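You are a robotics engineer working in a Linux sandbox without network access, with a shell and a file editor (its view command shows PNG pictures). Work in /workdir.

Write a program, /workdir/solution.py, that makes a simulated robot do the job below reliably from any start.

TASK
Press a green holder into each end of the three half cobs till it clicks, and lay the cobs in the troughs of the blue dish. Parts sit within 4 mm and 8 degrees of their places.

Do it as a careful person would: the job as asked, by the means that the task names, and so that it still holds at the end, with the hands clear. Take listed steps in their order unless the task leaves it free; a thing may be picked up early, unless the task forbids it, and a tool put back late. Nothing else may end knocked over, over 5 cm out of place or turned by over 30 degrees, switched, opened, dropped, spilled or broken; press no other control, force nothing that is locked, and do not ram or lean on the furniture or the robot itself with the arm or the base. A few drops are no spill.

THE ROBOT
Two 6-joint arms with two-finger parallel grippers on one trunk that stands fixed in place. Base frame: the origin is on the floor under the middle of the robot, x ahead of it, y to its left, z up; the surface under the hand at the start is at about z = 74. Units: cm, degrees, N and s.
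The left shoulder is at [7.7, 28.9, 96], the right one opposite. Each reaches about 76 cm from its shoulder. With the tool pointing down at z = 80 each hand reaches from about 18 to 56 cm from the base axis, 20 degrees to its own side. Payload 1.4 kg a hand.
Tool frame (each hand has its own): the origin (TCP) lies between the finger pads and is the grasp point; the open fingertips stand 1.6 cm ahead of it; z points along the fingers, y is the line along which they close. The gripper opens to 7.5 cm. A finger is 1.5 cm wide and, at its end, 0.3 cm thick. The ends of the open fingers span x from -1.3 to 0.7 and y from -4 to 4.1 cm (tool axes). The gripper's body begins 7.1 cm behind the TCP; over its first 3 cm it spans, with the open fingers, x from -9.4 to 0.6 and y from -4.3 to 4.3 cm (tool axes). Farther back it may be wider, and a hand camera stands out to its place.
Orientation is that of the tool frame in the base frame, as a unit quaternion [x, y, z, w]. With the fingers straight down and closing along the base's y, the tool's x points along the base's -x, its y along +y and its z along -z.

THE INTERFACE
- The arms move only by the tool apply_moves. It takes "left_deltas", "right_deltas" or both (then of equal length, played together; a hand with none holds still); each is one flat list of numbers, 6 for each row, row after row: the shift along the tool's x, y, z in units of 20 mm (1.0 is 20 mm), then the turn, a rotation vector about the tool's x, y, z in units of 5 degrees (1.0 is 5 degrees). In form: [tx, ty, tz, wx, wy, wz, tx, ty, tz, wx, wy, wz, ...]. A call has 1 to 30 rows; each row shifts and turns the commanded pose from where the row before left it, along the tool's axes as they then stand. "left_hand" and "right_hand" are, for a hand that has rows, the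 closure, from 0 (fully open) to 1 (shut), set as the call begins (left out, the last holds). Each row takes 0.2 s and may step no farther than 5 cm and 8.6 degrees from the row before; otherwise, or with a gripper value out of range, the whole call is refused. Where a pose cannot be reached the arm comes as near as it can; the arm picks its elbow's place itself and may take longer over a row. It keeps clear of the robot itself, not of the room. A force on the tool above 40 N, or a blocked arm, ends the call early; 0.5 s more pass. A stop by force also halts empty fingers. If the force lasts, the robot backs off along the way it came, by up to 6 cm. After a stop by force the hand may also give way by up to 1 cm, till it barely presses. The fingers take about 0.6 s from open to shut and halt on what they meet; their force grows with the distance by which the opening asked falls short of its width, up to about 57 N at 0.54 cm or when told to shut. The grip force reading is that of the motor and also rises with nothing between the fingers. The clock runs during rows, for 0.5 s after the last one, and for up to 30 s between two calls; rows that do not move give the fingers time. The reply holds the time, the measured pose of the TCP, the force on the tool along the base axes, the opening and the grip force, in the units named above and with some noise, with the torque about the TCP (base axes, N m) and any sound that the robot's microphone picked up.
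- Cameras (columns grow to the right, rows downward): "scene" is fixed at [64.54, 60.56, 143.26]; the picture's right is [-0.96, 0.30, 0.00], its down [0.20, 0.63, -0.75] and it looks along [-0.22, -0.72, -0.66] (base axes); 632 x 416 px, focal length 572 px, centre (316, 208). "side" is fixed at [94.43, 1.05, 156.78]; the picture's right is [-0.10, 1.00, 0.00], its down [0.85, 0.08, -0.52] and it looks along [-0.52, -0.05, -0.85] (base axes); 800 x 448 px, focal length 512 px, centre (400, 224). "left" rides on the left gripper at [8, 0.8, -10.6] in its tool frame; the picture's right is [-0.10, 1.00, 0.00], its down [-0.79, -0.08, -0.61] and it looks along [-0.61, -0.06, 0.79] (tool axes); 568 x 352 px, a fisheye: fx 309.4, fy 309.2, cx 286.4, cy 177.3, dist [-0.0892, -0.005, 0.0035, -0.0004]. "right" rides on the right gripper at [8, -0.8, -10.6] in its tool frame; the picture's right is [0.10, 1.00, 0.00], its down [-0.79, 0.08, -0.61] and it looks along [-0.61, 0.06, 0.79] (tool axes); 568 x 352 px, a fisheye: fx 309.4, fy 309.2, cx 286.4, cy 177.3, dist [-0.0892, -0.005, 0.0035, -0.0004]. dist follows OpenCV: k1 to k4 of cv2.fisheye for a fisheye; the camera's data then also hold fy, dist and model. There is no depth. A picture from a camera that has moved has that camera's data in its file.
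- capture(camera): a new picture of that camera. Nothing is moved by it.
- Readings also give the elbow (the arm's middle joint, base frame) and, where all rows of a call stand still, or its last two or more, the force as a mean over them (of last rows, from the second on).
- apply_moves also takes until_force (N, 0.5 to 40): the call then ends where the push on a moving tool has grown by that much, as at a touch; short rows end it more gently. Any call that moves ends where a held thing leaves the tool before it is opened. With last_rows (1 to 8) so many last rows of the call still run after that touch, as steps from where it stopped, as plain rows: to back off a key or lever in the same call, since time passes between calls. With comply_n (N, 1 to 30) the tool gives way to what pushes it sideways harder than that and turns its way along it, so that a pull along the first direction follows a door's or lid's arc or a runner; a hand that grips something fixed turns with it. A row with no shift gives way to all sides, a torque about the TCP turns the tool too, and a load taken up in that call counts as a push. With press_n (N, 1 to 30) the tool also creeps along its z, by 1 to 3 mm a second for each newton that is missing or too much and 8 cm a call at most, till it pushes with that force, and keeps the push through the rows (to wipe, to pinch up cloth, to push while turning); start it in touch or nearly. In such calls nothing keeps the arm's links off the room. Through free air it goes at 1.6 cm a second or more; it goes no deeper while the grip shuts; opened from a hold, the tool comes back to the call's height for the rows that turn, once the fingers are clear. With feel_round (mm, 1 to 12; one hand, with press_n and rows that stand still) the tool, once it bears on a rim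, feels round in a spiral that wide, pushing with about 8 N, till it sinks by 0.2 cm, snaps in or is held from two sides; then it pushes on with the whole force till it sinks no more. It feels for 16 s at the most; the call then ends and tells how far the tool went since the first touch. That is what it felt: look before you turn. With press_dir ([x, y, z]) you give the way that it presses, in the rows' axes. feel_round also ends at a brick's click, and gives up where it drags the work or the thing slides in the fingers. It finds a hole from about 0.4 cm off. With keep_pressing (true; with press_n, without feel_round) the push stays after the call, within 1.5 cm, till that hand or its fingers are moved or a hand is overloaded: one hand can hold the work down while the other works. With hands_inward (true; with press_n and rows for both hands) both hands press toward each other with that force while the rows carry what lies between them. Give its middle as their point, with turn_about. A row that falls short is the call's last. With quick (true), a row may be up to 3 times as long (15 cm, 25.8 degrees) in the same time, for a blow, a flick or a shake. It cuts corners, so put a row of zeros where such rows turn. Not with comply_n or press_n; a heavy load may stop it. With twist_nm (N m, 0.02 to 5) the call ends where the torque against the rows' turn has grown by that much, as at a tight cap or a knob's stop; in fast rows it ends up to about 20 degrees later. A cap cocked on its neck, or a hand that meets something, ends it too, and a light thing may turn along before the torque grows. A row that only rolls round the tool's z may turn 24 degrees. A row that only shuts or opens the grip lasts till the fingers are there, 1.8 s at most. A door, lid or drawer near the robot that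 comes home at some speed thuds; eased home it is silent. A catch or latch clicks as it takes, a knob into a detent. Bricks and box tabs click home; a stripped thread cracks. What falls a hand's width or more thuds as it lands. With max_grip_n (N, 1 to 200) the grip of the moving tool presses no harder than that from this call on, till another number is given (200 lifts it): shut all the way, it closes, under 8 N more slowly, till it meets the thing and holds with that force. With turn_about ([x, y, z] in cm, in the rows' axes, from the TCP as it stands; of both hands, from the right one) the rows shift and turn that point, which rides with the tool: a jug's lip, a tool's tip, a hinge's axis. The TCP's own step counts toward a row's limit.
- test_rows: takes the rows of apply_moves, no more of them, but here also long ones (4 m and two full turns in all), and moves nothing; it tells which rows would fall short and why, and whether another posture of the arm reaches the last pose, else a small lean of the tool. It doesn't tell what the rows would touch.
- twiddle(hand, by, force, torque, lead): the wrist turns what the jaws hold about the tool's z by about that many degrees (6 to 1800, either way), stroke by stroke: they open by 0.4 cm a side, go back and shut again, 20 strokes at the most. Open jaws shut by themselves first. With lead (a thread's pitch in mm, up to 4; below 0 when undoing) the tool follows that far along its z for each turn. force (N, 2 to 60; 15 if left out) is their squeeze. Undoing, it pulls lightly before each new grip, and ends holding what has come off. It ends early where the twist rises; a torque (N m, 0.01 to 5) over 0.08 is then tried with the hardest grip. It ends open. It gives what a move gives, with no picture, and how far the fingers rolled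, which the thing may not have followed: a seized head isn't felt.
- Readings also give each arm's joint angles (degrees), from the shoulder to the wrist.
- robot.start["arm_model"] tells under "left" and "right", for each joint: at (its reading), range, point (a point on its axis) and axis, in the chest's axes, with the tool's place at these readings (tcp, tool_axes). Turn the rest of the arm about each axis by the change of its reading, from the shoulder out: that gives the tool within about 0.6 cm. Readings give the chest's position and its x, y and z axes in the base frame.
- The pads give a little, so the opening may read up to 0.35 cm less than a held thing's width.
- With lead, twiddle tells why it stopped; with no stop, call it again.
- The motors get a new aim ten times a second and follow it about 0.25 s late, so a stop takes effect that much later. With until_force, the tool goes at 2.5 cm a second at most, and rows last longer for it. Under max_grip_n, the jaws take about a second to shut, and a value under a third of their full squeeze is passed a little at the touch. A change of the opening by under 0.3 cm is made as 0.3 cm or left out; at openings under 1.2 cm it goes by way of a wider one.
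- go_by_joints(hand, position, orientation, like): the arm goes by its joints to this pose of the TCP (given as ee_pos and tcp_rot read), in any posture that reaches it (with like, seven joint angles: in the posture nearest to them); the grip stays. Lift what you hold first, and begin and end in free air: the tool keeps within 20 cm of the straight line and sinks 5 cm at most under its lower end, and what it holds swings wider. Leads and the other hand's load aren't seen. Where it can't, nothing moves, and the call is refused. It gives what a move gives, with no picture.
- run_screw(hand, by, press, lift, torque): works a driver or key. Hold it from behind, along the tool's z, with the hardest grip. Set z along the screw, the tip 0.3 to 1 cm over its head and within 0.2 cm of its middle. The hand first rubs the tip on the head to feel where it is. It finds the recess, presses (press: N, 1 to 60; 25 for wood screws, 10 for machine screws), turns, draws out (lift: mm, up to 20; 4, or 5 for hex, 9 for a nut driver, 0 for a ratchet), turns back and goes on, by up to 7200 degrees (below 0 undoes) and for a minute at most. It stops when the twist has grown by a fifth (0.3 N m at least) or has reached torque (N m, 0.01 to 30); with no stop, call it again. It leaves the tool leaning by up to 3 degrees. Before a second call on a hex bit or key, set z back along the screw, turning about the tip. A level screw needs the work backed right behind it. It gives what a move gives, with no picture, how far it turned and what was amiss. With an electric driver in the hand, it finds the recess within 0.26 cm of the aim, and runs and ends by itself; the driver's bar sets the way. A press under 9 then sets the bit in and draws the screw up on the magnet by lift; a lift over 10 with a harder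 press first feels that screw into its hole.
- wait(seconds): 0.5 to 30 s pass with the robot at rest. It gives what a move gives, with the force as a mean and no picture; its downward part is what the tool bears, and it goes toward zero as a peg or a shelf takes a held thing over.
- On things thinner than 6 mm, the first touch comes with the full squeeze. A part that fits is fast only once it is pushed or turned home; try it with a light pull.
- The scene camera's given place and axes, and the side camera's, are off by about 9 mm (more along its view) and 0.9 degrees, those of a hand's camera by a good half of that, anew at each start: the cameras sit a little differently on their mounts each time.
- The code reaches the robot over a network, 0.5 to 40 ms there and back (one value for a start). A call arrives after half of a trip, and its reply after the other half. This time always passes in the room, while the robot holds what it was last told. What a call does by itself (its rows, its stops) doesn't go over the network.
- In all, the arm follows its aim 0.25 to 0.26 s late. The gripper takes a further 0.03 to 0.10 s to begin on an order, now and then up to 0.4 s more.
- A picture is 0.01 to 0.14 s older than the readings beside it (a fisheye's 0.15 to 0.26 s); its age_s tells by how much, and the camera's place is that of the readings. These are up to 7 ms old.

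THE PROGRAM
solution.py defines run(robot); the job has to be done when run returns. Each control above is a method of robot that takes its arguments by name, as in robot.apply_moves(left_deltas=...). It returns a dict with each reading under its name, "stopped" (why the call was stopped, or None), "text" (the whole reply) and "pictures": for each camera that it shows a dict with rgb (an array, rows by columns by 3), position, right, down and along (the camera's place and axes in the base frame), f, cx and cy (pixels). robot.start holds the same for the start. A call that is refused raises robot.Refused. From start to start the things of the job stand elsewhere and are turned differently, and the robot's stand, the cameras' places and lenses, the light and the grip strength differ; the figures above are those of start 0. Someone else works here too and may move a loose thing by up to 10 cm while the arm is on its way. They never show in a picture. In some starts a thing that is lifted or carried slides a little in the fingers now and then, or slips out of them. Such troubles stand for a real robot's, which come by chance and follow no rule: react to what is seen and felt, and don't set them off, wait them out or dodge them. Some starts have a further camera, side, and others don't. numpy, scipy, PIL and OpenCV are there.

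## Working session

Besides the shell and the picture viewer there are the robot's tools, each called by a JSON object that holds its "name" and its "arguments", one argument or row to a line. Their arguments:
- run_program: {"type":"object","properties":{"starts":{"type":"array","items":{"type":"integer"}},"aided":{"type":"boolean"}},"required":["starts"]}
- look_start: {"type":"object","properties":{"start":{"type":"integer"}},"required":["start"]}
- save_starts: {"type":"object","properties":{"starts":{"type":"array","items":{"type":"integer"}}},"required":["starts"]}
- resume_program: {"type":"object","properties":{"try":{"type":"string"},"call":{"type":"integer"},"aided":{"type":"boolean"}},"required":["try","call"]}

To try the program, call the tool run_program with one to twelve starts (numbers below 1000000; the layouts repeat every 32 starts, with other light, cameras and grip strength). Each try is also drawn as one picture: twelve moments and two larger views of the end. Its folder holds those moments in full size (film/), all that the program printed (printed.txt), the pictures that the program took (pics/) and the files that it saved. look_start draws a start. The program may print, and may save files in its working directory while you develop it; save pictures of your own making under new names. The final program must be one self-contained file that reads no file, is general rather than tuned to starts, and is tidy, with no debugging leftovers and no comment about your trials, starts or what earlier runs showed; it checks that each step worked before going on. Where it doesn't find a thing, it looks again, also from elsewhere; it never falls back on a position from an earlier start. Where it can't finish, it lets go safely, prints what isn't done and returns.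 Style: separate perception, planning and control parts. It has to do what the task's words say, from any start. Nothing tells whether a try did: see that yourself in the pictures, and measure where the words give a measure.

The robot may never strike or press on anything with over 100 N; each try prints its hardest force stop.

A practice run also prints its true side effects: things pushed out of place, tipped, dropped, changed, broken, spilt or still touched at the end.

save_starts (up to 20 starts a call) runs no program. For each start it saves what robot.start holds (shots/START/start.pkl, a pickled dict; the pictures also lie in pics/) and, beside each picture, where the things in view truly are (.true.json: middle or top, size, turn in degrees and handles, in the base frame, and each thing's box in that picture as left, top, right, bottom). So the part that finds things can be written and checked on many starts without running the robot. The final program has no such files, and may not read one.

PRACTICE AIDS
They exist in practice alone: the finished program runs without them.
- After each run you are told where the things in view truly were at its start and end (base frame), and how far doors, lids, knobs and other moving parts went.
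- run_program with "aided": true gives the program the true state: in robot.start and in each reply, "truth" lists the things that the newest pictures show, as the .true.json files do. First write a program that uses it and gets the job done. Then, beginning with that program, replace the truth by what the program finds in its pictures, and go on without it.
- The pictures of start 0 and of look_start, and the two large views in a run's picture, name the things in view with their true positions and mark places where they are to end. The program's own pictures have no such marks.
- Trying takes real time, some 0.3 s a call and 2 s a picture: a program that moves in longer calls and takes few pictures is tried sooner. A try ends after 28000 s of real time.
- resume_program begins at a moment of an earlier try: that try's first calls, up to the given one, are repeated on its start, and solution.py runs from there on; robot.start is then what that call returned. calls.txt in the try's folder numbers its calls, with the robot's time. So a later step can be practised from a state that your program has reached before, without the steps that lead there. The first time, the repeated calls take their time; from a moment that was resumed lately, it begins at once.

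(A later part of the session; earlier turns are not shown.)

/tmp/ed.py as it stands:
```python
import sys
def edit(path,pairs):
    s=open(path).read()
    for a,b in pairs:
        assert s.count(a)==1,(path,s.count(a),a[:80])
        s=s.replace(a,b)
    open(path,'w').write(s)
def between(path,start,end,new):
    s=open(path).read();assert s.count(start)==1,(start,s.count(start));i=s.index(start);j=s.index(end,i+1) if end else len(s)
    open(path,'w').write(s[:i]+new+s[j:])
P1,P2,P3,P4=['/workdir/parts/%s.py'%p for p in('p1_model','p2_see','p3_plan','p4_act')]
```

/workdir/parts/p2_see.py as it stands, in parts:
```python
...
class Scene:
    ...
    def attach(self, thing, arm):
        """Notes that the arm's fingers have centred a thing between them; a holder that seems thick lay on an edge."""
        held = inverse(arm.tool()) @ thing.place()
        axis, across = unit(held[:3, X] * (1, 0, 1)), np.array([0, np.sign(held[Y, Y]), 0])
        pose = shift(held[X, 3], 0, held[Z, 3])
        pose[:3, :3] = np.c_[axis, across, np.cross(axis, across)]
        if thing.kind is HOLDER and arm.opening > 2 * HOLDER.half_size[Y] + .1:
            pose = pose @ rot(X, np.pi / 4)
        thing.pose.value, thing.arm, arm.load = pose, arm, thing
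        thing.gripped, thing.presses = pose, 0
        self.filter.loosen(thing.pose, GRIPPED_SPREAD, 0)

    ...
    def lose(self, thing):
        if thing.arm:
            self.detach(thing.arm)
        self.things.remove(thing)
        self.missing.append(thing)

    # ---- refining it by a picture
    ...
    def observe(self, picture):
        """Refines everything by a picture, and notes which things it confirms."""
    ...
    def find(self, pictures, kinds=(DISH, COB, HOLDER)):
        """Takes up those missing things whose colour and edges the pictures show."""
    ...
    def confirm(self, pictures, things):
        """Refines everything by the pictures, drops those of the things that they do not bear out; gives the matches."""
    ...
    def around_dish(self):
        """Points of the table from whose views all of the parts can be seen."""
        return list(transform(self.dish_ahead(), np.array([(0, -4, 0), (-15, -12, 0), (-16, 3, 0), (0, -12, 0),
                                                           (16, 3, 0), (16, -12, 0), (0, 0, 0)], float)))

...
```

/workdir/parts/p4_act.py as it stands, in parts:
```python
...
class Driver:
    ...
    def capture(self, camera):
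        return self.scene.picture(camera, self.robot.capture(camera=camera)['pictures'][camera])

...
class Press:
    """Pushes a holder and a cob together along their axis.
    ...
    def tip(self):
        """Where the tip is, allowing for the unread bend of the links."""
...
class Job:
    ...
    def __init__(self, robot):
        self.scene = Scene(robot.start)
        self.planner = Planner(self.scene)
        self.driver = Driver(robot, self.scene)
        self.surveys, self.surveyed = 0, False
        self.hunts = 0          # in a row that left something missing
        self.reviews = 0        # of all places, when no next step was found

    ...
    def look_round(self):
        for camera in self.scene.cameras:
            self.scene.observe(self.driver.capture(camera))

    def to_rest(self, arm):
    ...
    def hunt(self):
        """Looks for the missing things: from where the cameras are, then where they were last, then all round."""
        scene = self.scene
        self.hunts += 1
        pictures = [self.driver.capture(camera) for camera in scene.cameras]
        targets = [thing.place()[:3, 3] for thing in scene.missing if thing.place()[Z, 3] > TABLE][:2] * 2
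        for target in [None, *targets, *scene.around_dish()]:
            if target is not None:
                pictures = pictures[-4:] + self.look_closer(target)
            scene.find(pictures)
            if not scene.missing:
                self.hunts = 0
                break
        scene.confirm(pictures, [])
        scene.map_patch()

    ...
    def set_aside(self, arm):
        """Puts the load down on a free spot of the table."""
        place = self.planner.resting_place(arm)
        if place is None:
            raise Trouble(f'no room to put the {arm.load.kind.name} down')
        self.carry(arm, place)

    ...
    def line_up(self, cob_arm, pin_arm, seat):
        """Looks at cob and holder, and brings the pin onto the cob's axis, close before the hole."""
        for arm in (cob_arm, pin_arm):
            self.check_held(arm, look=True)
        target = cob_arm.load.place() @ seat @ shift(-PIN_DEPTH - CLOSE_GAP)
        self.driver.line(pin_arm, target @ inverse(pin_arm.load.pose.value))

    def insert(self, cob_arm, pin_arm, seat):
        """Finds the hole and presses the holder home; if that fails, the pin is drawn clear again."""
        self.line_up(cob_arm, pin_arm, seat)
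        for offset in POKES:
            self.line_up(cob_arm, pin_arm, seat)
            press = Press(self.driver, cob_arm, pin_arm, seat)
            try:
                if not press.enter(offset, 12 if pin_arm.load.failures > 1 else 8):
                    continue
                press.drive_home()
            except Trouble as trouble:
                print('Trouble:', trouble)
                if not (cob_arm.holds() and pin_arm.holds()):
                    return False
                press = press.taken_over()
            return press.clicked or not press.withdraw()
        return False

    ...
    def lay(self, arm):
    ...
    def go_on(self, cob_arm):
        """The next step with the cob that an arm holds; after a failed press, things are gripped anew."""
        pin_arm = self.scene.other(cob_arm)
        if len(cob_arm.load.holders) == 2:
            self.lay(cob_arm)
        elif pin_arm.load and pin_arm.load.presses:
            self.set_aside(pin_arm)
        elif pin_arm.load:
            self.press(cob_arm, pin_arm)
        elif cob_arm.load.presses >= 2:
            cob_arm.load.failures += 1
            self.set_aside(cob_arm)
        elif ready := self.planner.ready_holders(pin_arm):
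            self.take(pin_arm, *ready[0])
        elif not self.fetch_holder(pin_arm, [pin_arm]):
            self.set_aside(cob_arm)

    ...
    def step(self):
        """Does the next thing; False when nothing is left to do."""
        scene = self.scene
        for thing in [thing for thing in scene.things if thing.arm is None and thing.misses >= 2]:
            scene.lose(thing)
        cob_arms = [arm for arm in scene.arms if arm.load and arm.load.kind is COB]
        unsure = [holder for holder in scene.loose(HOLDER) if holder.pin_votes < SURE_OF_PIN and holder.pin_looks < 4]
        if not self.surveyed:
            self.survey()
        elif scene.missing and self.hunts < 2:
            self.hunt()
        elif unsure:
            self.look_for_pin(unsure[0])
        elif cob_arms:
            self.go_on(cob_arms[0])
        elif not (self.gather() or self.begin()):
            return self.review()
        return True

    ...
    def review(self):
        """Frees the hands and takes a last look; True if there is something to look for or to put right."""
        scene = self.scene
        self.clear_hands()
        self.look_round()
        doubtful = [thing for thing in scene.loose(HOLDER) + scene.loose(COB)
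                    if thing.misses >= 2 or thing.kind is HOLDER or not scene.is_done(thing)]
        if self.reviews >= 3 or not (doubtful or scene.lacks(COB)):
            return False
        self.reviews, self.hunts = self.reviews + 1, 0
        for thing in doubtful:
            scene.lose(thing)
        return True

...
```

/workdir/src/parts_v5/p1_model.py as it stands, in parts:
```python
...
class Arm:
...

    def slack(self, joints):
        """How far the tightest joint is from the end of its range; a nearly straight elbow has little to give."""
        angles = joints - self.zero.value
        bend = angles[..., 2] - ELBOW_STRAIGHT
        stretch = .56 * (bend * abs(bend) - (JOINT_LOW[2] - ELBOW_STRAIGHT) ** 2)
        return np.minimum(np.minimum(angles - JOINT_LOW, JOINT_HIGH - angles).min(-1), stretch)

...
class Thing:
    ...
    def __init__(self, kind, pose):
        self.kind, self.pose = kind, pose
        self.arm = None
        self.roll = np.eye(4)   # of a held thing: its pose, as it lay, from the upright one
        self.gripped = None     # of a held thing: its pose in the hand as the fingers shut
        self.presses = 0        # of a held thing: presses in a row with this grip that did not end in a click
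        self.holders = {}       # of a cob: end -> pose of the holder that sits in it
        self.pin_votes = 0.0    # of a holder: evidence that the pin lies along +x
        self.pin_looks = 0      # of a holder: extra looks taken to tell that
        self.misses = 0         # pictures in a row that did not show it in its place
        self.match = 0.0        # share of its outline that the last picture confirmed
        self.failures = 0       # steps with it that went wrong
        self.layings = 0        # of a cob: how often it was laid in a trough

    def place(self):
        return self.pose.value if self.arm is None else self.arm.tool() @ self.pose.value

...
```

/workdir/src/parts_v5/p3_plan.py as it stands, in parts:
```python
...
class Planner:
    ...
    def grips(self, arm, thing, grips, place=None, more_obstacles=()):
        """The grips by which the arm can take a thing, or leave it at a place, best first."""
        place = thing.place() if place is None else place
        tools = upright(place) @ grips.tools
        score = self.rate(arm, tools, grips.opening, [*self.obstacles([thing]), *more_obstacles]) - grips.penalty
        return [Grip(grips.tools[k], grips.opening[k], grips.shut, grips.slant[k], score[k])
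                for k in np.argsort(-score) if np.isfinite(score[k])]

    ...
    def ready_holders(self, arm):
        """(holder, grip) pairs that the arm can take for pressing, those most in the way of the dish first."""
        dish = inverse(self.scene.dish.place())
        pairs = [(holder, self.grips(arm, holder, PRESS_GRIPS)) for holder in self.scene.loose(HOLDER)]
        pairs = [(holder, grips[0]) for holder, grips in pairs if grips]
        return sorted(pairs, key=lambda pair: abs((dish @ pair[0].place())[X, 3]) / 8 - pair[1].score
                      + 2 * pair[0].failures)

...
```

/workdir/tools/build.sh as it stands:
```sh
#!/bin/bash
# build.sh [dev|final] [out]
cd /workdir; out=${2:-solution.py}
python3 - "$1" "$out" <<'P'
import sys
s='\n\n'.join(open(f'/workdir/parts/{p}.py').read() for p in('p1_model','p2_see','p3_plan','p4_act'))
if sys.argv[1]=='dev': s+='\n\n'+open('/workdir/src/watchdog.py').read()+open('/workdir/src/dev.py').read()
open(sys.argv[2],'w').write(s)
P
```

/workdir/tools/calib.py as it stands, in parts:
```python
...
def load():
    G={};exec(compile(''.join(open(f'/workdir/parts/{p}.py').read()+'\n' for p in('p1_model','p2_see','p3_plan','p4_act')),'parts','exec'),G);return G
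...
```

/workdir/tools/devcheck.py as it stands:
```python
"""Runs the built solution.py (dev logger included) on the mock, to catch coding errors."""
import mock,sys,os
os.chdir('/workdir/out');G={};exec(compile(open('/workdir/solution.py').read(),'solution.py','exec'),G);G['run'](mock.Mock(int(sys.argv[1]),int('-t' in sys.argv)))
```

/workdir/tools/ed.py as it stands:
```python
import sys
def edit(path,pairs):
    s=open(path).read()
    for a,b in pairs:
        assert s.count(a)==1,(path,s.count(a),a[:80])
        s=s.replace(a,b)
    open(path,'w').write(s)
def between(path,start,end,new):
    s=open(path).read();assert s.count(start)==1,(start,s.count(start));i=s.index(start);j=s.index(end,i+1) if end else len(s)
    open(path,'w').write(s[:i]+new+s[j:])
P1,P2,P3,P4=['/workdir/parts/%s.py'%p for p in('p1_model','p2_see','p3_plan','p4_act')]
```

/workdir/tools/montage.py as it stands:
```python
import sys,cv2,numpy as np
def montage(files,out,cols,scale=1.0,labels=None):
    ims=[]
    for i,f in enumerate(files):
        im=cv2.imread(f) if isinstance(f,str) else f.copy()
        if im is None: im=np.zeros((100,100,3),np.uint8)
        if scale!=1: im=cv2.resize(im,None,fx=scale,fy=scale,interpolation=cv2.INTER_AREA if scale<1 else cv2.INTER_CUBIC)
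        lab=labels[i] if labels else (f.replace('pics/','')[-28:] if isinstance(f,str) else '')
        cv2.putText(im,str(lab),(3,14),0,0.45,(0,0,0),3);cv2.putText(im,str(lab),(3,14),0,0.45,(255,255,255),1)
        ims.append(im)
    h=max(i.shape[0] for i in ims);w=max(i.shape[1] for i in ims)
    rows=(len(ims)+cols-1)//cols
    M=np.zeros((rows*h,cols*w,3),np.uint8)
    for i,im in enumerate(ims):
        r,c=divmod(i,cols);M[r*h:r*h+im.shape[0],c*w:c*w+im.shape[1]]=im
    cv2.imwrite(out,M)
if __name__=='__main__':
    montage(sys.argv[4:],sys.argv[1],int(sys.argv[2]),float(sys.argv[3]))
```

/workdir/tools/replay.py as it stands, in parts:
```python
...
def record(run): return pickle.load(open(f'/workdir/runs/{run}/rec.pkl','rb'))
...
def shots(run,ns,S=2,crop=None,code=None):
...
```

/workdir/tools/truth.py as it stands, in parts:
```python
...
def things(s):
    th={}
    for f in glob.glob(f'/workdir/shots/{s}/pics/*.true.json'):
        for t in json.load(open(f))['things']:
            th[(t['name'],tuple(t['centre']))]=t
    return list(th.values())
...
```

```bash
cd /workdir && ls runs/026_start111/ runs/026_start111/film; ls runs/026_start111/pics | awk -F_ '$1>=478 && $1<=500'; tail -20 runs/026_start111/log.txt | cut -c1-200
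```

```text
runs/026_start111/:
calls.txt
film
film.png
log.txt
pics
printed.txt
rec.pkl
solution.py

runs/026_start111/film:
00_0s.png
01_51s.png
02_86s.png
03_170s.png
04_271s.png
05_371s.png
06_449s.png
07_583s.png
08_686s.png
09_794s.png
10_841s.png
11_922s.png
479_right.json
479_right.png
480_left.json
480_left.png
482_right.json
482_right.png
483_left.json
483_left.png
575 t854 recover
580 t856 take L h15[ 36. -10.] slant20/open4.0/sc2.2
   lying 582 holder m0.83 v27.39  true-est [-0.87 -0.17 -0.03] 
   settle 584 8 [ 0.14 -0.17  0.72] [0. 0. 0. 0. 0. 0.]
Trouble: something is in the way of the left hand
592 t869 recover
597 t872 take L h15[ 36. -10.] slant20/open4.0/sc2.2
   lying 599 holder m0.83 v27.47  true-est [-0.91 -0.18 -0.04] 
   settle 601 8 [ 0.1  -0.15  0.68] [0. 0. 0. 0. 0. 0.]
Trouble: something is in the way of the left hand
609 t885 recover
614 t887 take L h15[ 36. -10.] slant20/open4.0/sc2.2
   lying 616 holder m0.83 v27.55  true-est [-0.93 -0.18 -0.04] 
   settle 618 8 [ 0.07 -0.2   0.71] [0. 0. 0. 0. 0. 0.]
Trouble: something is in the way of the left hand
628 t906 set_aside R
628 t906 carry R
   held 629 cob m0.83 w4.40 [0.19 1.77] t26.9  true-est [-1.28 -0.34  0.2 ] hole
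   lying 637 cob m1.00   true-est [-1.1  -0.43  0.05] 
Not done: a cob has 0 of its 2 holders and lies 20.6 cm off a trough; a cob has 1 of its 2 holders and lies 17.7 cm off a trough; a cob was not found; a holder was not found; a holder was not found; a
```

View /workdir/runs/026_start111/film/09_794s.png

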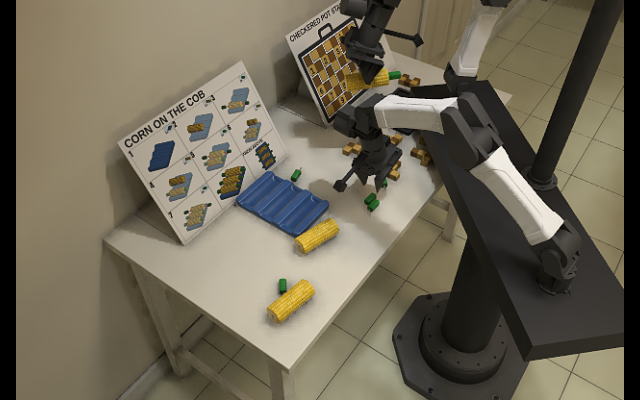

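```bash
cd /workdir && ls runs/026_start111/pics | tail -30 | tr '\n' ' '; python3 - <<'E'
from PIL import Image
import glob
fs=sorted(glob.glob('/workdir/runs/026_start111/pics/*_left.png'))
print(fs[-6:])
E
sed -n 1,80p tools/replay.py
```

```text
620_scene.json 620_scene.png 621_side.json 621_side.png 624_left.json 624_left.png 635_left.json 635_left.png 636_right.json 636_right.png 637_scene.json 637_scene.png 638_side.json 638_side.png 641_left.json 641_left.png 652_left.json 652_left.png 653_right.json 653_right.png 654_scene.json 654_scene.png 655_side.json 655_side.png 658_left.json 658_left.png 671_right.json 671_right.png 679_right.json 679_right.png ['/workdir/runs/026_start111/pics/618_left.png', '/workdir/runs/026_start111/pics/624_left.png', '/workdir/runs/026_start111/pics/635_left.png', '/workdir/runs/026_start111/pics/641_left.png', '/workdir/runs/026_start111/pics/652_left.png', '/workdir/runs/026_start111/pics/658_left.png']
"""Replays a recorded try through the code that made it (or other code), up to a call."""
import sys,pickle,runpy,io,contextlib,numpy as np,cv2
cv2.setNumThreads(1)
sys.path.insert(0,'/workdir/tools')
from montage import montage
np.set_printoptions(precision=2,suppress=True,linewidth=220)
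class Stop(BaseException): pass
def decode(d): return dict(d,pictures={c:dict(p,rgb=cv2.imdecode(p['rgb'],1)) for c,p in d['pictures'].items()})
def record(run): return pickle.load(open(f'/workdir/runs/{run}/rec.pkl','rb'))
class Replay:
    class Refused(Exception): pass
    def __init__(s,run,stop): s.log=record(run);s.start=decode(s.log[0][2]);s.n=0;s.stop=stop
    def __getattr__(s,name):
        def f(**k):
            if s.n>=min(s.stop,len(s.log)-1): raise Stop
            s.n+=1;assert s.log[s.n][0]==name,(s.n,name);return decode(s.log[s.n][2])
        return f
def replay(run,stop,code=None,hook=None):
    G={};f=code or f'/workdir/runs/{run}/solution.py';exec(compile(open(f).read(),f,'exec'),G);r=Replay(run,stop);job=G['Job'](r);job.shots={}
    cap=job.driver.capture
    def capture(c):
        p=cap(c);p.n=r.n;p.rgb=decode(r.log[r.n][2])['pictures'][c]['rgb'];p.truth=r.log[r.n][2].get('truth');job.shots[r.n]=p;return p
    job.driver.capture=capture
    if hook: hook(job,r,G)
    try: job.run()
    except Stop: pass
    return job,r,G
def draw(G,sc,p,S=2,crop=None):
    im=cv2.resize(np.ascontiguousarray((255*(p.rgb[...,::-1]/255.)**.7).astype(np.uint8)),None,fx=S,fy=S,interpolation=cv2.INTER_CUBIC);tf=G['transform']
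    _,tools=sc.place_robot(p)
    for thing,kind,place,slopes,screen in sc.marks(p,tools):
        c=p.contour(kind,place)
        if c is None: continue
        local,u,n,_=c;vis=p.within(u)&G['on_outline'](kind,local)&~G['hidden'](p.pose[:3,3],tf(place,local),screen,.12);off,ok=p.edges(kind,u,n,3)
        for a,v,o,k in zip(u,vis,off,ok):
            if v: cv2.circle(im,tuple(((a+.5)*S-.5).round().astype(int)),1,(255,0,255) if k and abs(o)<1.5 else (0,0,255),-1)
        for x in {'holder':[4],'cob':[-5.5,5.5]}.get(kind.name,[]): cv2.drawMarker(im,tuple(((p.pixels(tf(place,np.array([[x,0,0.]])))[0]+.5)*S-.5).clip(-9,9999).round().astype(int)),(255,255,0),0,7)
    return im if crop is None else im[crop[1]*S:crop[3]*S,crop[0]*S:crop[2]*S]
def shots(run,ns,S=2,crop=None,code=None):
    out=[]
    def hook(job,r,G):
        ob=job.scene.observe
        def observe(p):
            ob(p)
            if p.n in ns and p.n==r.n and p.n not in [o[0] for o in out]: out.append((p.n,draw(G,job.scene,p,S,crop)))
        job.scene.observe=observe
    res=replay(run,max(ns),code,hook);return [o[1] for o in out],res
```

```bash
cd /workdir && export OMP_NUM_THREADS=1 OPENBLAS_NUM_THREADS=1 && timeout 500 python3 - <<'E'
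import sys; sys.path.insert(0,'/workdir/tools')
from replay import *
import io,contextlib
with contextlib.redirect_stdout(io.StringIO()):
    ims,(job,r,G)=shots('026_start111',[514],1)
sc=job.scene
cv2.imwrite('/tmp/a.png',ims[0])
for t in sc.things: print(t.kind.name,t.place()[:3,3],t.arm and t.arm.name, np.degrees(G['heading'](t.place())))
log=record('026_start111')
for t in log[514][2]['truth']: print({k:v for k,v in t.items() if k in('name','middle','top','turn','size')})
for n in range(515,524):
    d=log[n][2];print(n,log[n][0],d.get('left_ee_pos'),d.get('left_wrist_force'),d.get('left_joint angles'))
E
```

```text
cob [61.16 20.1  76.23] None 39.19949093616684
holder [36.42 -9.56 74.91] None -136.84673171734613
holder [ 55.14 -21.34  74.89] None -121.89938428738989
cob [ 34.99 -29.75  99.49] right -0.008713039679705397
{'name': 'corn dish', 'size': [14.4, 21.6, 2.1]}
{'name': 'half corn cob', 'size': [11.0, 4.5, 4.5]}
{'name': 'half corn cob', 'size': [11.0, 4.5, 4.5]}
{'name': 'half corn cob', 'size': [11.0, 4.5, 4.5]}
{'name': 'corn holder', 'size': [1.8, 1.8, 5.8]}
{'name': 'corn holder', 'size': [1.8, 1.8, 5.8]}
{'name': 'corn holder', 'size': [1.8, 1.8, 5.8]}
{'name': 'corn holder', 'size': [1.8, 1.8, 5.8]}
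{'name': 'corn holder', 'size': [1.8, 1.8, 5.8]}
{'name': 'corn holder', 'size': [1.8, 1.8, 5.8]}
{'name': 'crooked bamboo piece', 'size': [6.2, 6.2, 2.0]}
{'name': 'zigzag bamboo piece', 'size': [6.2, 6.2, 2.0]}
{'name': 'hooked bamboo piece', 'size': [4.1, 6.2, 2.0]}
{'name': 'tee bamboo piece', 'size': [4.1, 6.2, 2.0]}
{'name': 'thick bamboo piece', 'size': [4.1, 6.2, 2.0]}
{'name': 'long bamboo piece', 'size': [8.3, 2.0, 2.0]}
515 apply_moves [36.12, -7.98, 77.76] [0.4, -0.5, 2.3] [49.6, 65.0, 0.0, 50.1, 69.9, 69.4, -89.3]
516 apply_moves [36.16, -7.95, 77.72] [1.7, -2.2, 4.6] [49.5, 64.8, 0.0, 50.7, 69.4, 69.4, -89.3]
517 apply_moves [36.11, -7.97, 77.75] [-1.8, 2.3, 4.6] [49.6, 65.5, 0.0, 49.3, 70.6, 69.5, -89.2]
518 apply_moves [36.14, -7.95, 77.72] [0.7, -0.8, 5.8] [49.5, 65.4, 0.0, 49.5, 70.3, 69.5, -88.9]
519 apply_moves [36.14, -7.98, 77.7] [-1.0, 2.0, 6.1] [49.5, 65.0, 0.0, 50.2, 69.7, 69.5, -88.9]
520 apply_moves [36.16, -7.98, 77.7] [-0.3, 0.9, 7.1] [49.5, 65.0, 0.0, 50.2, 69.7, 69.5, -89.0]
521 apply_moves [36.19, -7.97, 77.71] [-0.3, 0.1, 6.4] [49.4, 64.9, 0.0, 50.5, 69.5, 69.3, -89.0]
522 apply_moves [36.16, -8.01, 77.69] [-0.2, 0.7, 6.0] [49.5, 64.6, 0.0, 51.2, 68.9, 69.3, -89.0]
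523 apply_moves [36.13, -8.03, 77.71] [-1.2, 2.8, 5.6] [49.5, 64.8, 0.0, 50.6, 69.3, 69.3, -88.9]
```

View /tmp/a.png

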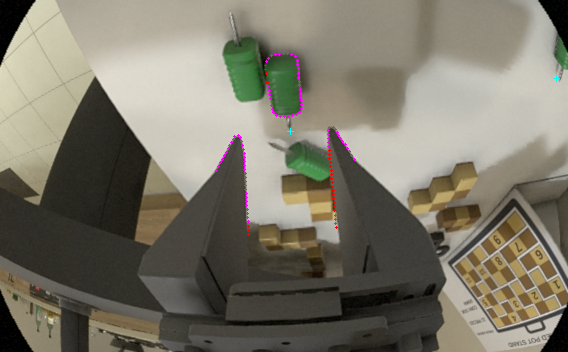

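```bash
cd /workdir && cat src/dev.py | head -120; python3 - <<'E'
import glob,re,numpy as np
rows=[]
for f in sorted(glob.glob('/workdir/runs/02[2-9]*/log.txt')):
    kind=None;last={}
    for l in open(f):
        m=re.match(r'\d+ t\d+ take (\w) (\w)',l)
        if m: kind=m[2]
        m=re.match(r'\s+attach \[\s*(\S+)\s+(\S+)\s*\] t(\S+) w(\S+) lean\S+ tip(\S+)',l)
        if m: last[kind]=np.array([float(x) for x in m.groups()])
        m=re.match(r'\s+held (\d+) (\w)\w+ m(\S+) w(\S+) \[\s*(\S+)\s+(\S+)\s*\] t(\S+)',l)
        if m and m[2] in last:
            a=last[m[2]];v=np.array([float(x) for x in m.groups()[4:7]]);t=np.radians(a[2])
            d=(v[0]-a[0])*np.sin(t)+(v[1]-a[1])*np.cos(t)
            rows.append((f.split('/')[-2],m[1],m[2],a[3],float(m[4])-a[3],a[4],a[4]-d))
for k in 'ch':
    R=[r for r in rows if r[2]==k];A=np.array([r[3:] for r in R]);print(k,len(A),np.percentile(A,[0,1,5,50,95,100],axis=0).round(2))
    for r in R:
        if k=='c' and (r[4]<-.04 or r[6]<.3): print(r[:2],np.round(r[3:],2))
E
```

```text
import pickle as _pk, traceback as _tb
np.set_printoptions(precision=2, suppress=True, linewidth=220)
_KIND = {'corn dish': DISH, 'half corn cob': COB, 'corn holder': HOLDER}


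class _Rec:
    def __init__(s, robot):
        s.r = robot; s.start = robot.start; s.Refused = robot.Refused; s.log = []; s.last = robot.start
        s.log.append(('start', {}, s.strip(robot.start)))
    def strip(s, d):
        o = dict(d); o['pictures'] = {c: dict(p, rgb=cv2.imencode('.png', p['rgb'])[1]) for c, p in d.get('pictures', {}).items()}
        return o
    def __getattr__(s, n):
        def f(**k):
            d = getattr(s.r, n)(**k); s.last = dict(s.last, **d); s.log.append((n, k, s.strip(d)))
            for l in d.get('text', '').split('\n'):
                if l.startswith('heard') or l.startswith('stopped') or 'short' in l or 'reach' in l: print('   !', len(s.log) - 1, l[:200])
            return d
        return f


def _truth(rec, thing):
    T = [t for t in rec.last.get('truth', []) if _KIND.get(t['name']) is thing.kind]
    if not T: return ''
    c = (thing.place() @ shift(1.1 * (thing.kind is HOLDER)))[:3, 3]
    t = min(T, key=lambda t: np.linalg.norm(t['centre'] - c))
    return f" true-est {t['centre'] - c}"


def _instrument(job, rec, after=None):
    sc = job.scene
    def nm(a):
        if isinstance(a, Arm): return a.name[0].upper()
        if isinstance(a, Thing): return a.kind.name[0] + str(a.pose.slot.start // 6) + str(a.place()[:2, 3].round(0))
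        if isinstance(a, Grip): return 'slant%.0f/open%.1f/sc%.1f' % (a.slant, a.opening, a.score)
        return ''
    def wrap(o, name, post=None, pre=True):
        f = getattr(o, name)
        def g(*a, **k):
            if pre: print('%d t%.0f' % (len(rec.log), rec.last['time']), name, *filter(None, map(nm, a)), flush=True)
            try: return f(*a, **k)
            finally:
                if post: post(*a)
        setattr(o, name, g)
    for n in ('take', 'press', 'lay', 'rake', 'set_aside', 'carry', 'recover', 'review'): wrap(job, n)
    show = lambda *a: print('   things', ' '.join('%s%s' % (nm(t), 'v%.1f' % t.pin_votes if t.kind is HOLDER else '') for t in sc.things), 'missing', [t.kind.name for t in sc.missing])
    at = sc.attach
    def attach(t, a): at(t, a); print('   attach', t.pose.value[[0, 2], 3], 't%.1f' % np.degrees(np.arcsin(t.pose.value[2, 0])), 'w%.2f' % a.opening, 'lean%.0f' % np.degrees(np.arcsin(a.tool()[2, 1])), 'tip%.2f' % (balls_of(a.bodies()) @ (0, 0, 1, -1) - TABLE).min())
    sc.attach = attach
    wrap(job, 'survey', show); wrap(job, 'hunt', show)
    wrap(job, 'check_lying', lambda a, t, *_: print('   lying', len(rec.log) - 1, t.kind.name, 'm%.2f' % t.match, 'v%.2f' % t.pin_votes if t.kind is HOLDER else '', _truth(rec, t), 'misfit %.2f %.1f' % tuple(sc.misfit(t) / np.array([1, DEG])) if len(t.holders) == 2 else ''), False)
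    wrap(job, 'check_held', lambda a: a.load and (a.load.kind is COB or sc.other(a).load) and print('   held', len(rec.log) - 1, a.load.kind.name, 'm%.2f' % a.load.match, 'w%.2f' % a.opening, a.load.pose.value[[0, 2], 3], 't%.1f' % np.degrees(np.arcsin(a.load.pose.value[2, 0])), _truth(rec, a.load), 'hole', *job.hole, *(['other m%.2f' % sc.other(a).load.match] if sc.other(a).load else [])), False)
    push = Press.push
    def p(self, f, d):
        r = push(self, f, d); TR.append('%.0f:%.2f' % (f, r[0]) + ('(%.1f,%.1f)' % tuple(r[1:]) if np.hypot(*r[1:]) > .15 or f == 0 else '')); return r
    Press.push = p; TR = []
    def flush(*a):
        if TR: print('   push', *TR); TR.clear()
    lu = job.line_up
    job.line_up = lambda *a: (flush(), lu(*a))
    wrap(job, 'insert', flush, False)
    st = job.driver.settle
    def settle(a, tol):
        n = len(rec.log)
        try: st(a, tol)
        finally:
            if len(rec.log) - n > 5: print('   settle', n, len(rec.log) - n, (a.tool() - a.tool(job.driver.goals[a]))[:3, 3], np.degrees(job.driver.trims[a]).round(1))
    job.driver.settle = settle; job.hole = []
    fh = sc.find_holes
    def holes(pic):
        r = fh(pic); job.hole = [(px - pic.pixels((c.place() @ mouth(e))[None, :3, 3])[0]).round(1) for c, e, px in r] if getattr(job, 'hp', None) is not pic else job.hole; job.hp = pic; return r
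    sc.find_holes = holes


def run(robot):
    _watchdog(2400)
    rec = _Rec(robot); job = Job(rec); _instrument(job, rec); t0 = _time.process_time()
    import contextlib
    with open('log.txt', 'w', buffering=1) as f, contextlib.redirect_stdout(f):
        try: job.run()
        except Exception: print('CRASH', _tb.format_exc())
    L = open('log.txt').read().split('\n')
    print('cpu %.0f' % (_time.process_time() - t0), 'snaps', sum('heard: snap' in l for l in L), [l[:70] for l in L if l[:5] in ('Troub', 'Done.', 'Not d', 'CRASH')][:8])
    _pk.dump(rec.log, open('rec.pkl', 'wb'))
c 209 [[ 4.44 -0.22  0.52 -0.77]
 [ 4.44 -0.21  0.56 -0.53]
 [ 4.44 -0.01  0.84  0.58]
 [ 4.45  0.    1.16  1.07]
 [ 4.48  0.    1.24  1.3 ]
 [ 4.48  0.    2.18  2.13]]
('026_start111', '182') [ 4.45 -0.22  1.18 -0.59]
('026_start111', '197') [ 4.45 -0.22  1.18 -0.77]
('026_start111', '200') [ 4.45 -0.22  1.18 -0.72]
('026_start111', '629') [ 4.45 -0.05  1.22  0.16]
('026_start63', '375') [4.45 0.   0.6  0.23]
h 198 [[ 1.68 -0.04 -0.13 -0.84]
 [ 1.68 -0.04 -0.13 -0.84]
 [ 1.7  -0.02 -0.06 -0.18]
 [ 1.7   0.    0.13  0.14]
 [ 1.72  0.    0.21  0.35]
 [ 1.73  0.02  0.25  0.49]]
```

```bash
cd /workdir && sed -n '/^class Scene/,/def attach/p' parts/p2_see.py; sed -n '/    def find(self/,/    def find_pin/p' parts/p2_see.py | head -120
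```

```text
class Scene:
    """All that is known of the arms, the cameras, the things and the room."""

    def __init__(self, start):
        self.filter = Filter()
        add = self.filter.add
        self.arms = [Arm(name, add(shift(6, 30 * side, 96), ROOT_SPREAD), add(np.zeros(6), ZERO_SPREAD),
                         add(np.zeros(6), PLAY_SPREAD)) for name, side in (('left', 1), ('right', -1))]
        self.reply = None
        self.read(start)
        self.seen_at = {arm: arm.readings for arm in self.arms}
        self.nominal_mounts = {arm.name: inverse(read_pose(start, arm)) @ camera_pose(start['pictures'][arm.name])
                               for arm in self.arms}
        self.cameras = {name: add(mount, MOUNT_SPREAD) for name, mount in self.nominal_mounts.items()}
        self.fixed = sorted(set(start['pictures']) - set(self.cameras), key=lambda name: name != 'scene')
        self.cameras.update({name: add(camera_pose(start['pictures'][name]), STAND_SPREAD) for name in self.fixed})
        self.missing = [Thing(kind, add(np.eye(4), LYING_SPREAD))
                        for kind in (DISH, COB, HOLDER) for _ in range(kind.count)]
        self.dish = self.missing[0]
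        self.things = []
        self.footprints = np.zeros((0, 2))
        self.patch = self.fence = None
        self.all_seen = False
        self.fixtures = []
        for name in self.nominal_mounts:
            self.seat_camera(self.picture(name, start['pictures'][name]))
        self.prior = self.filter.save()

    def read(self, reply):
        self.reply = reply
        for arm in self.arms:
            arm.readings = solve_joints(arm.nominal_root, read_pose(reply, arm))
            arm.opening = max(float(reply[arm.name + '_opening']), 0.0)

    def picture(self, camera, data):
        picture = Picture(camera, data)
        for arm in self.arms:
            readings = arm.readings
            if arm.name == camera:
                readings = solve_joints(arm.nominal_root, picture.pose @ inverse(self.nominal_mounts[camera]))
            picture.postures[arm] = readings, arm.opening
        self.place_robot(picture)
        return picture

    # ---- the state of the job

    def other(self, arm):
        return self.arms[arm is self.arms[0]]

    def loose(self, kind):
        return [thing for thing in self.things if thing.kind is kind and thing.arm is None]

    def troughs(self):
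        return [self.dish.place() @ trough for trough in TROUGHS]

    def misfit(self, cob):
        """Distance and angle by which a cob lies off the nearest trough, which by itself centres it sideways."""
        local = min((inverse(trough) @ cob.place() for trough in self.troughs()),
                    key=lambda pose: np.linalg.norm(pose[:3, 3]))
        return np.linalg.norm(local[:3, 3] * (1, .6, .4)), np.arccos(min(abs(local[X, X]), 1))

    def is_done(self, cob):
        distance, angle = self.misfit(cob)
        return cob.arm is None and len(cob.holders) == 2 and distance < .22 + .06 * cob.layings and angle < 5 * DEG

    def free_troughs(self, cob):
        others = [body for thing in self.things if thing.arm is None and thing not in (cob, self.dish)
                  for body in thing.bodies()]
        return [trough for trough in self.troughs() if clearance(transform(trough, COB.solids[0].balls), others) > 0]

    def over_dish(self, place):
        return (abs((inverse(self.dish.place()) @ place)[:2, 3]) < DISH.half_size[:2]).all()

    def put(self, thing, place):
        """Notes that a thing lies at about this place: on the table, or else on the dish."""
        thing.arm, thing.misses = None, 0
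        on_dish = thing is not self.dish and self.over_dish(place)
        height = TABLE + thing.kind.half_size[Z] + on_dish * (TROUGHS[0][Z, 3] + DISH.half_size[Z] - COB.half_size[Z])
        roll = inverse(upright(place)) @ place if thing.kind is COB else np.eye(4)
        thing.holders = {end: roll @ seat for end, seat in thing.holders.items()}
        thing.pose.value = shift(*place[:2, 3], height) @ rot(Z, heading(place))
        self.filter.loosen(thing.pose, PROPPED_SPREAD if on_dish else LYING_SPREAD, 0)

    def attach(self, thing, arm):
    def find(self, pictures, kinds=(DISH, COB, HOLDER)):
        """Takes up those missing things whose colour and edges the pictures show."""
        for kind in kinds:
            places = self.search(kind, pictures) if self.lacks(kind) else []
            if kind is DISH and self.lacks(kind):
                places += [self.dish.place()] * self.all_seen
                places = sorted(places, key=lambda place: self.support(place, pictures))[-1:]
            while places and self.lacks(kind):
                supposed = [self.take_up(kind, places.pop(0), pictures) for _ in self.lacks(kind)[:len(places)]]
                values, covariance = self.filter.save()
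                misses = {thing: thing.misses for thing in self.things}
                self.confirm(pictures, supposed)
                for thing, count in misses.items():
                    thing.misses = min(thing.misses, count)
                if set(supposed) & set(self.things):
                    values = self.filter.save()[0]
                self.filter.restore((values, covariance))

    def confirm(self, pictures, things):
        """Refines everything by the pictures, drops those of the things that they do not bear out; gives the matches."""
        matches = []
        for picture in pictures:
            self.observe(picture)
            matches.append([thing.match for thing in things])
        for thing, values in zip(things, np.transpose(matches)):
            if (values > .55).sum() <= (values < .3).sum():
                self.lose(thing)
        for thing in things[::-1]:
            if thing in self.things and self.is_double(thing):
                self.lose(thing)
        return np.array(matches)

    def is_double(self, thing):
        """Whether a thing's middle lies inside another of its kind."""
        others = [(kind.solids[0], other.place() @ local) for other in self.things if other is not thing
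                  for kind, local in other.parts() if kind is thing.kind]
        return clearance(np.r_[thing.place()[:3, 3], 0][None], others) < .4

    def refit(self, pictures):
        """Fits everything anew, from its present value; True if the things bear out what both hands' cameras show."""
        self.filter.covariance = self.prior[1].copy()
        matches = self.confirm(pictures, list(self.things))
        shares = [matches[[picture.camera == arm.name for picture in pictures]] for arm in self.arms]
        return all((share > .7).sum() > 3 * (share <= .7).sum() for share in shares)

    def forget(self):
        for thing in list(self.things):
            self.lose(thing)
        self.filter.restore(self.prior)
        self.footprints, self.all_seen = self.footprints[:0], False

    # ---- the room

    @staticmethod
    def outside(points, region):
        """How far points lie outside a convex region of the floor plan; negative inside."""
        return (points[..., :2] @ region[:, :2].T + region[:, 2]).max(-1)

    def dish_ahead(self):
        """The dish's pose on the table, turned so that its y points away from the robot."""
        dish = self.dish.place()
        return shift(*dish[:2, 3], TABLE) @ rot(Z, heading(dish) + (0 if dish[:2, Y] @ dish[:2, 3] > 0 else np.pi))

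    def around_dish(self):
        """Points of the table from whose views all of the parts can be seen."""
        return list(transform(self.dish_ahead(), np.array([(0, -4, 0), (-15, -12, 0), (-16, 3, 0), (0, -12, 0),
                                                           (16, 3, 0), (16, -12, 0), (0, 0, 0)], float)))

    def patch_points(self, step):
        low, high = self.footprints.min(0), self.footprints.max(0)
        points = grid(np.arange(low[X], high[X], step), np.arange(low[Y], high[Y], step))
        return points[self.outside(points, self.patch) < -2]

    def map_patch(self):
        """The table surely spans the places where things have lain; the arms stay near that patch and the robot."""
        lying = balls_of([body for thing in self.things if thing.arm is None for body in thing.bodies()])
        rim = lathe([(0, 1)], 8)[:, 1:]
        points = np.r_[self.footprints, (lying[:, None, :2] + rim * lying[:, None, 3:]).reshape(-1, 2)]
        hull = ConvexHull(points)
        self.footprints, self.patch = points[hull.vertices], hull.equations
        self.all_seen |= not self.missing
        around = (self.footprints[:, None] + 13 * rim).reshape(-1, 2)
        self.fence = ConvexHull(np.r_[around, grid((-25, 40), (-52, 52))]).equations

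    def find_leaflet(self, pictures):
        """Walls off the leaflet that leans back behind the dish, at the plane on which the pictures agree best."""
        base = self.dish_ahead()
        options = grid(np.arange(11.5, 21, .5), np.arange(-14, 15, 2) * DEG)
        feet = base @ shift(y=options[:, 0]) @ rot(Z, options[:, 1])
        sheet = transform(feet @ rot(X, -LEAFLET_LEAN), grid(np.arange(-17, 17, .8), [0], np.arange(2, 22, .8)))
        middle = sheet[len(sheet) // 2]
        total, squares, views = np.zeros((3,) + sheet.shape[:2])
        for picture in pictures:
            screen = [body for bodies in picture.robot.values() for body in bodies]
            seen = picture.within(picture.pixels(middle)) & ~hidden(picture.pose[:3, 3], middle, screen, 1)
            ink = cv2.GaussianBlur(np.log(picture.light), None, 1.5)
            ink = sample(ink - cv2.GaussianBlur(ink, None, 12), picture.pixels(sheet[:, seen])).clip(-.3, .3)
            total[:, seen] += ink
            squares[:, seen] += ink ** 2
            views[:, seen] += 1
        agreement = (total ** 2 - squares).sum(1) / ((squares * (views - 1)).sum(1) + 1e-6)
        self.wall_off(feet[agreement.argmax()] if agreement.max() > .25 else base @ shift(y=options[0, 0]))

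    def wall_off(self, foot):
        """Forbids the room behind the leaflet's foot, and beside it behind the farthest part."""
        lying = transform(inverse(foot), balls_of([body for thing in self.things for body in thing.bodies()]))
        self.fixtures = []
        for span in ((-80, -18), (-18, 18), (18, 80)):
            before = lying[(lying[:, X] > span[0] - 2) & (lying[:, X] < span[1] + 2)]
            back = (before[:, Y] + before[:, 3]).max(initial=-1.5) + 1
            self.fixtures.append((box(span, (0, 60), (-40, 36)), foot @ shift(y=back) @ rot(X, -LEAFLET_LEAN)))


def read_pose(reply, arm):
    """The tool's pose as the robot reports it."""
    pose = shift(*reply[arm.name + '_ee_pos'])
    pose[:3, :3] = Rotation.from_quat(reply[arm.name + '_tcp_rot']).as_matrix()
    return pose
```

```bash
cd /workdir && cp -r parts src/parts_v6 && python3 - <<'E'
import sys; sys.path.insert(0,'/workdir/tools')
from ed import *
edit(P1,[("""    def slack(self, joints):""","""    def holds_by_tips(self):
        \"\"\"Whether the load has slid so far that the fingers have closed in behind its widest part.\"\"\"
        return self.opening < self.load.width - .04

    def slack(self, joints):"""),
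("""        self.presses = 0        # of a held""","""        self.width = 0.0        # of a held thing: the opening at which they halted
        self.presses = 0        # of a held""")])
edit(P2,[("thing.gripped, thing.presses = pose, 0","thing.gripped, thing.width, thing.presses = pose, arm.opening, 0")])
edit(P3,[("pairs = [(holder, grips[0]) for holder, grips in pairs if grips]","pairs = [(holder, grips[holder.failures % len(grips)]) for holder, grips in pairs if grips]")])
edit(P4,[("""        self.hunts = 0          # in a row that left something missing
""","""        self.given_up = 0       # how many things the last hunt left missing
"""),
("""        for camera in self.scene.cameras:
            self.scene.observe(self.driver.capture(camera))
""","""        pictures = [self.driver.capture(camera) for camera in self.scene.cameras]
        self.scene.confirm(pictures, [])
        self.scene.find(pictures)
"""),
("""        self.hunts += 1
""","""        self.given_up = len(scene.missing)
"""),
("for target in [None, *targets, *scene.around_dish()]:","for target in [None, *targets, *scene.around_dish() * 2]:"),
("""            if not scene.missing:
                self.hunts = 0
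                break
        scene.confirm(pictures, [])
""","""            if not scene.missing:
                break
        self.given_up = len(scene.missing)
        scene.confirm(pictures, [])
"""),
("""            self.line_up(cob_arm, pin_arm, seat)
            press = Press(""","""            self.line_up(cob_arm, pin_arm, seat)
            if cob_arm.holds_by_tips():
                break
            press = Press("""),
("""            self.lay(cob_arm)
        elif pin_arm.load and""","""            self.lay(cob_arm)
        elif cob_arm.holds_by_tips():
            self.set_aside(cob_arm)
        elif pin_arm.load and"""),
("after a failed press, things are gripped anew.","after a slide or a failed press, things are gripped anew."),
("""        for thing in [thing for thing in scene.things if thing.arm is None and thing.misses >= 2]:
""","""        self.given_up = min(self.given_up, len(scene.missing))
        for thing in [thing for thing in scene.things if thing.arm is None and thing.misses >= 2]:
"""),
("elif scene.missing and self.hunts < 2:","elif len(scene.missing) > self.given_up:"),
("self.reviews, self.hunts = self.reviews + 1, 0","self.reviews, self.given_up = self.reviews + 1, 0"),
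])
E
grep -n "hunts" parts/*.py; sed -n '/    def search/,/    def find(self/p' parts/p2_see.py
```

```text
    def search(self, kind, pictures):
        """Poses on the table, best first, at which the pictures agree on something of the kind's colour and size."""
        cell = .5 if kind is DISH else .3
        middle, half = ((45, 0), 80) if kind is DISH else (self.dish.place()[:2, 3], 45)
        xs, ys = (np.arange(centre - half, centre + half, cell) for centre in middle)
        points = np.stack(np.broadcast_arrays(xs[:, None], ys, TABLE + kind.half_size[Z]), -1)
        share = np.zeros(points.shape[:2], np.float32)
        near = self.outside(points, self.patch) < ROAMING if self.all_seen else share == 0
        share[near] = self.colour_share(kind, pictures, points[near])
        size, rim = np.array(kind.half_size[:2]), .3 * kind.half_size[Y] + .5
        steps = np.arange(1, (np.linalg.norm(size) + rim) / cell + 2) * cell
        steps = np.r_[-steps[::-1], 0, steps]
        turns = np.arange(0, 180, 6) * DEG
        scores = []
        for turn in turns:
            local = np.stack(np.meshgrid(steps, steps, indexing='ij'), -1) @ rot(Z, turn)[:2, :2]
            beyond = (abs(local) - size).max(-1)
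            inside, around = beyond < -.2, (beyond > .3) & (beyond < rim + .3)
            scores.append(cv2.filter2D(share, -1, inside / inside.sum() - around / around.sum()))
        score, turn = np.max(scores, 0), turns[np.argmax(scores, 0)]
        poses = []
        for _ in range(kind.count + 3):
            best = np.unravel_index(score.argmax(), score.shape)
            if score[best] < .35:
                break
            poses.append(shift(*points[best]) @ rot(Z, turn[best]))
            local = transform(inverse(poses[-1]), points)[..., :2]
            score[(abs(local) < size + .8 * size.min()).all(-1)] = 0
        return poses

    def lacks(self, kind):
        return [thing for thing in self.missing if thing.kind is kind]

    def take_up(self, kind, place, pictures):
        """Supposes that a missing thing, the one that was last nearest, lies at this place."""
        thing = min(self.lacks(kind), key=lambda thing: np.linalg.norm(thing.place()[:3, 3] - place[:3, 3]))
        if len(thing.holders) == 1:
            handle = transform(*thing.holders.values(), grid((-1, 0, 1), [0], [0]))
            place = max((place, place @ rot(Z, np.pi)),
                        key=lambda pose: self.colour_share(HOLDER, pictures, transform(pose, handle)).sum())
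        elif place[:3, X] @ thing.place()[:3, X] < 0:
            place = place @ rot(Z, np.pi)
        self.put(thing, place)
        thing.pin_votes, thing.pin_looks = 0.0, 0
        self.missing.remove(thing)
        self.things.append(thing)
        return thing

    def support(self, place, pictures):
        """How well the pictures would bear out the missing dish at about this place."""
        saved, matches = self.save(), []
        self.take_up(DISH, place, pictures)
        for picture in pictures:
            self.observe(picture)
            matches.append(self.dish.match)
        self.lose(self.dish)
        self.restore(saved)
        return np.nansum(np.array(matches) - .4)

    def find(self, pictures, kinds=(DISH, COB, HOLDER)):
```

```bash
cd /workdir && python3 - <<'E'
import sys; sys.path.insert(0,'/workdir/tools')
from ed import *
edit(P2,[("""        self.things.remove(thing)
        self.missing.append(thing)
""","""        if thing in self.things:
            self.things.remove(thing)
            self.missing.append(thing)
""")])
E
tools/build.sh dev && export OMP_NUM_THREADS=1 OPENBLAS_NUM_THREADS=1 && timeout 400 python3 tools/devcheck.py 3 2>&1 | tail -5; cat tools/ends.py
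```

```text
cpu 59 snaps 6 ['Done.']
"""ends.py RUN: judges the end state of aided tries from the last truth in their records."""
import sys,glob,pickle,numpy as np
def judge(T):
    d=[t for t in T if t['name']=='corn dish'];C=[t for t in T if t['name']=='half corn cob'];H=[t for t in T if t['name']=='corn holder']
    if not d: return 'no dish in view'
    a=np.radians(d[0]['yaw']);R=np.array([[np.cos(a),np.sin(a)],[-np.sin(a),np.cos(a)]]);out=[]
    for c in C:
        l=R@(np.array(c['centre'][:2])-d[0]['centre'][:2]);l[1]-=6.55*np.clip(round(l[1]/6.55),-1,1);ang=(c['yaw']-d[0]['yaw']+90)%180-90
        h=sorted(np.linalg.norm(np.array(x['centre'])-c['centre']) for x in H)[:2]
        out.append('(%.2f %.2f %.0f° z%.1f h %s)'%(*l,ang,c['centre'][2],' '.join('%.2f'%x for x in h)))
    return ' '.join(out)
if __name__=='__main__':
    for f in sorted(glob.glob(f'/workdir/runs/{sys.argv[1]}_start*/rec.pkl')):
        L=pickle.load(open(f,'rb'));T=max((r[2].get('truth',[]) for r in L[-5:]),key=len);print(f.split('/')[-2],judge(T))
```

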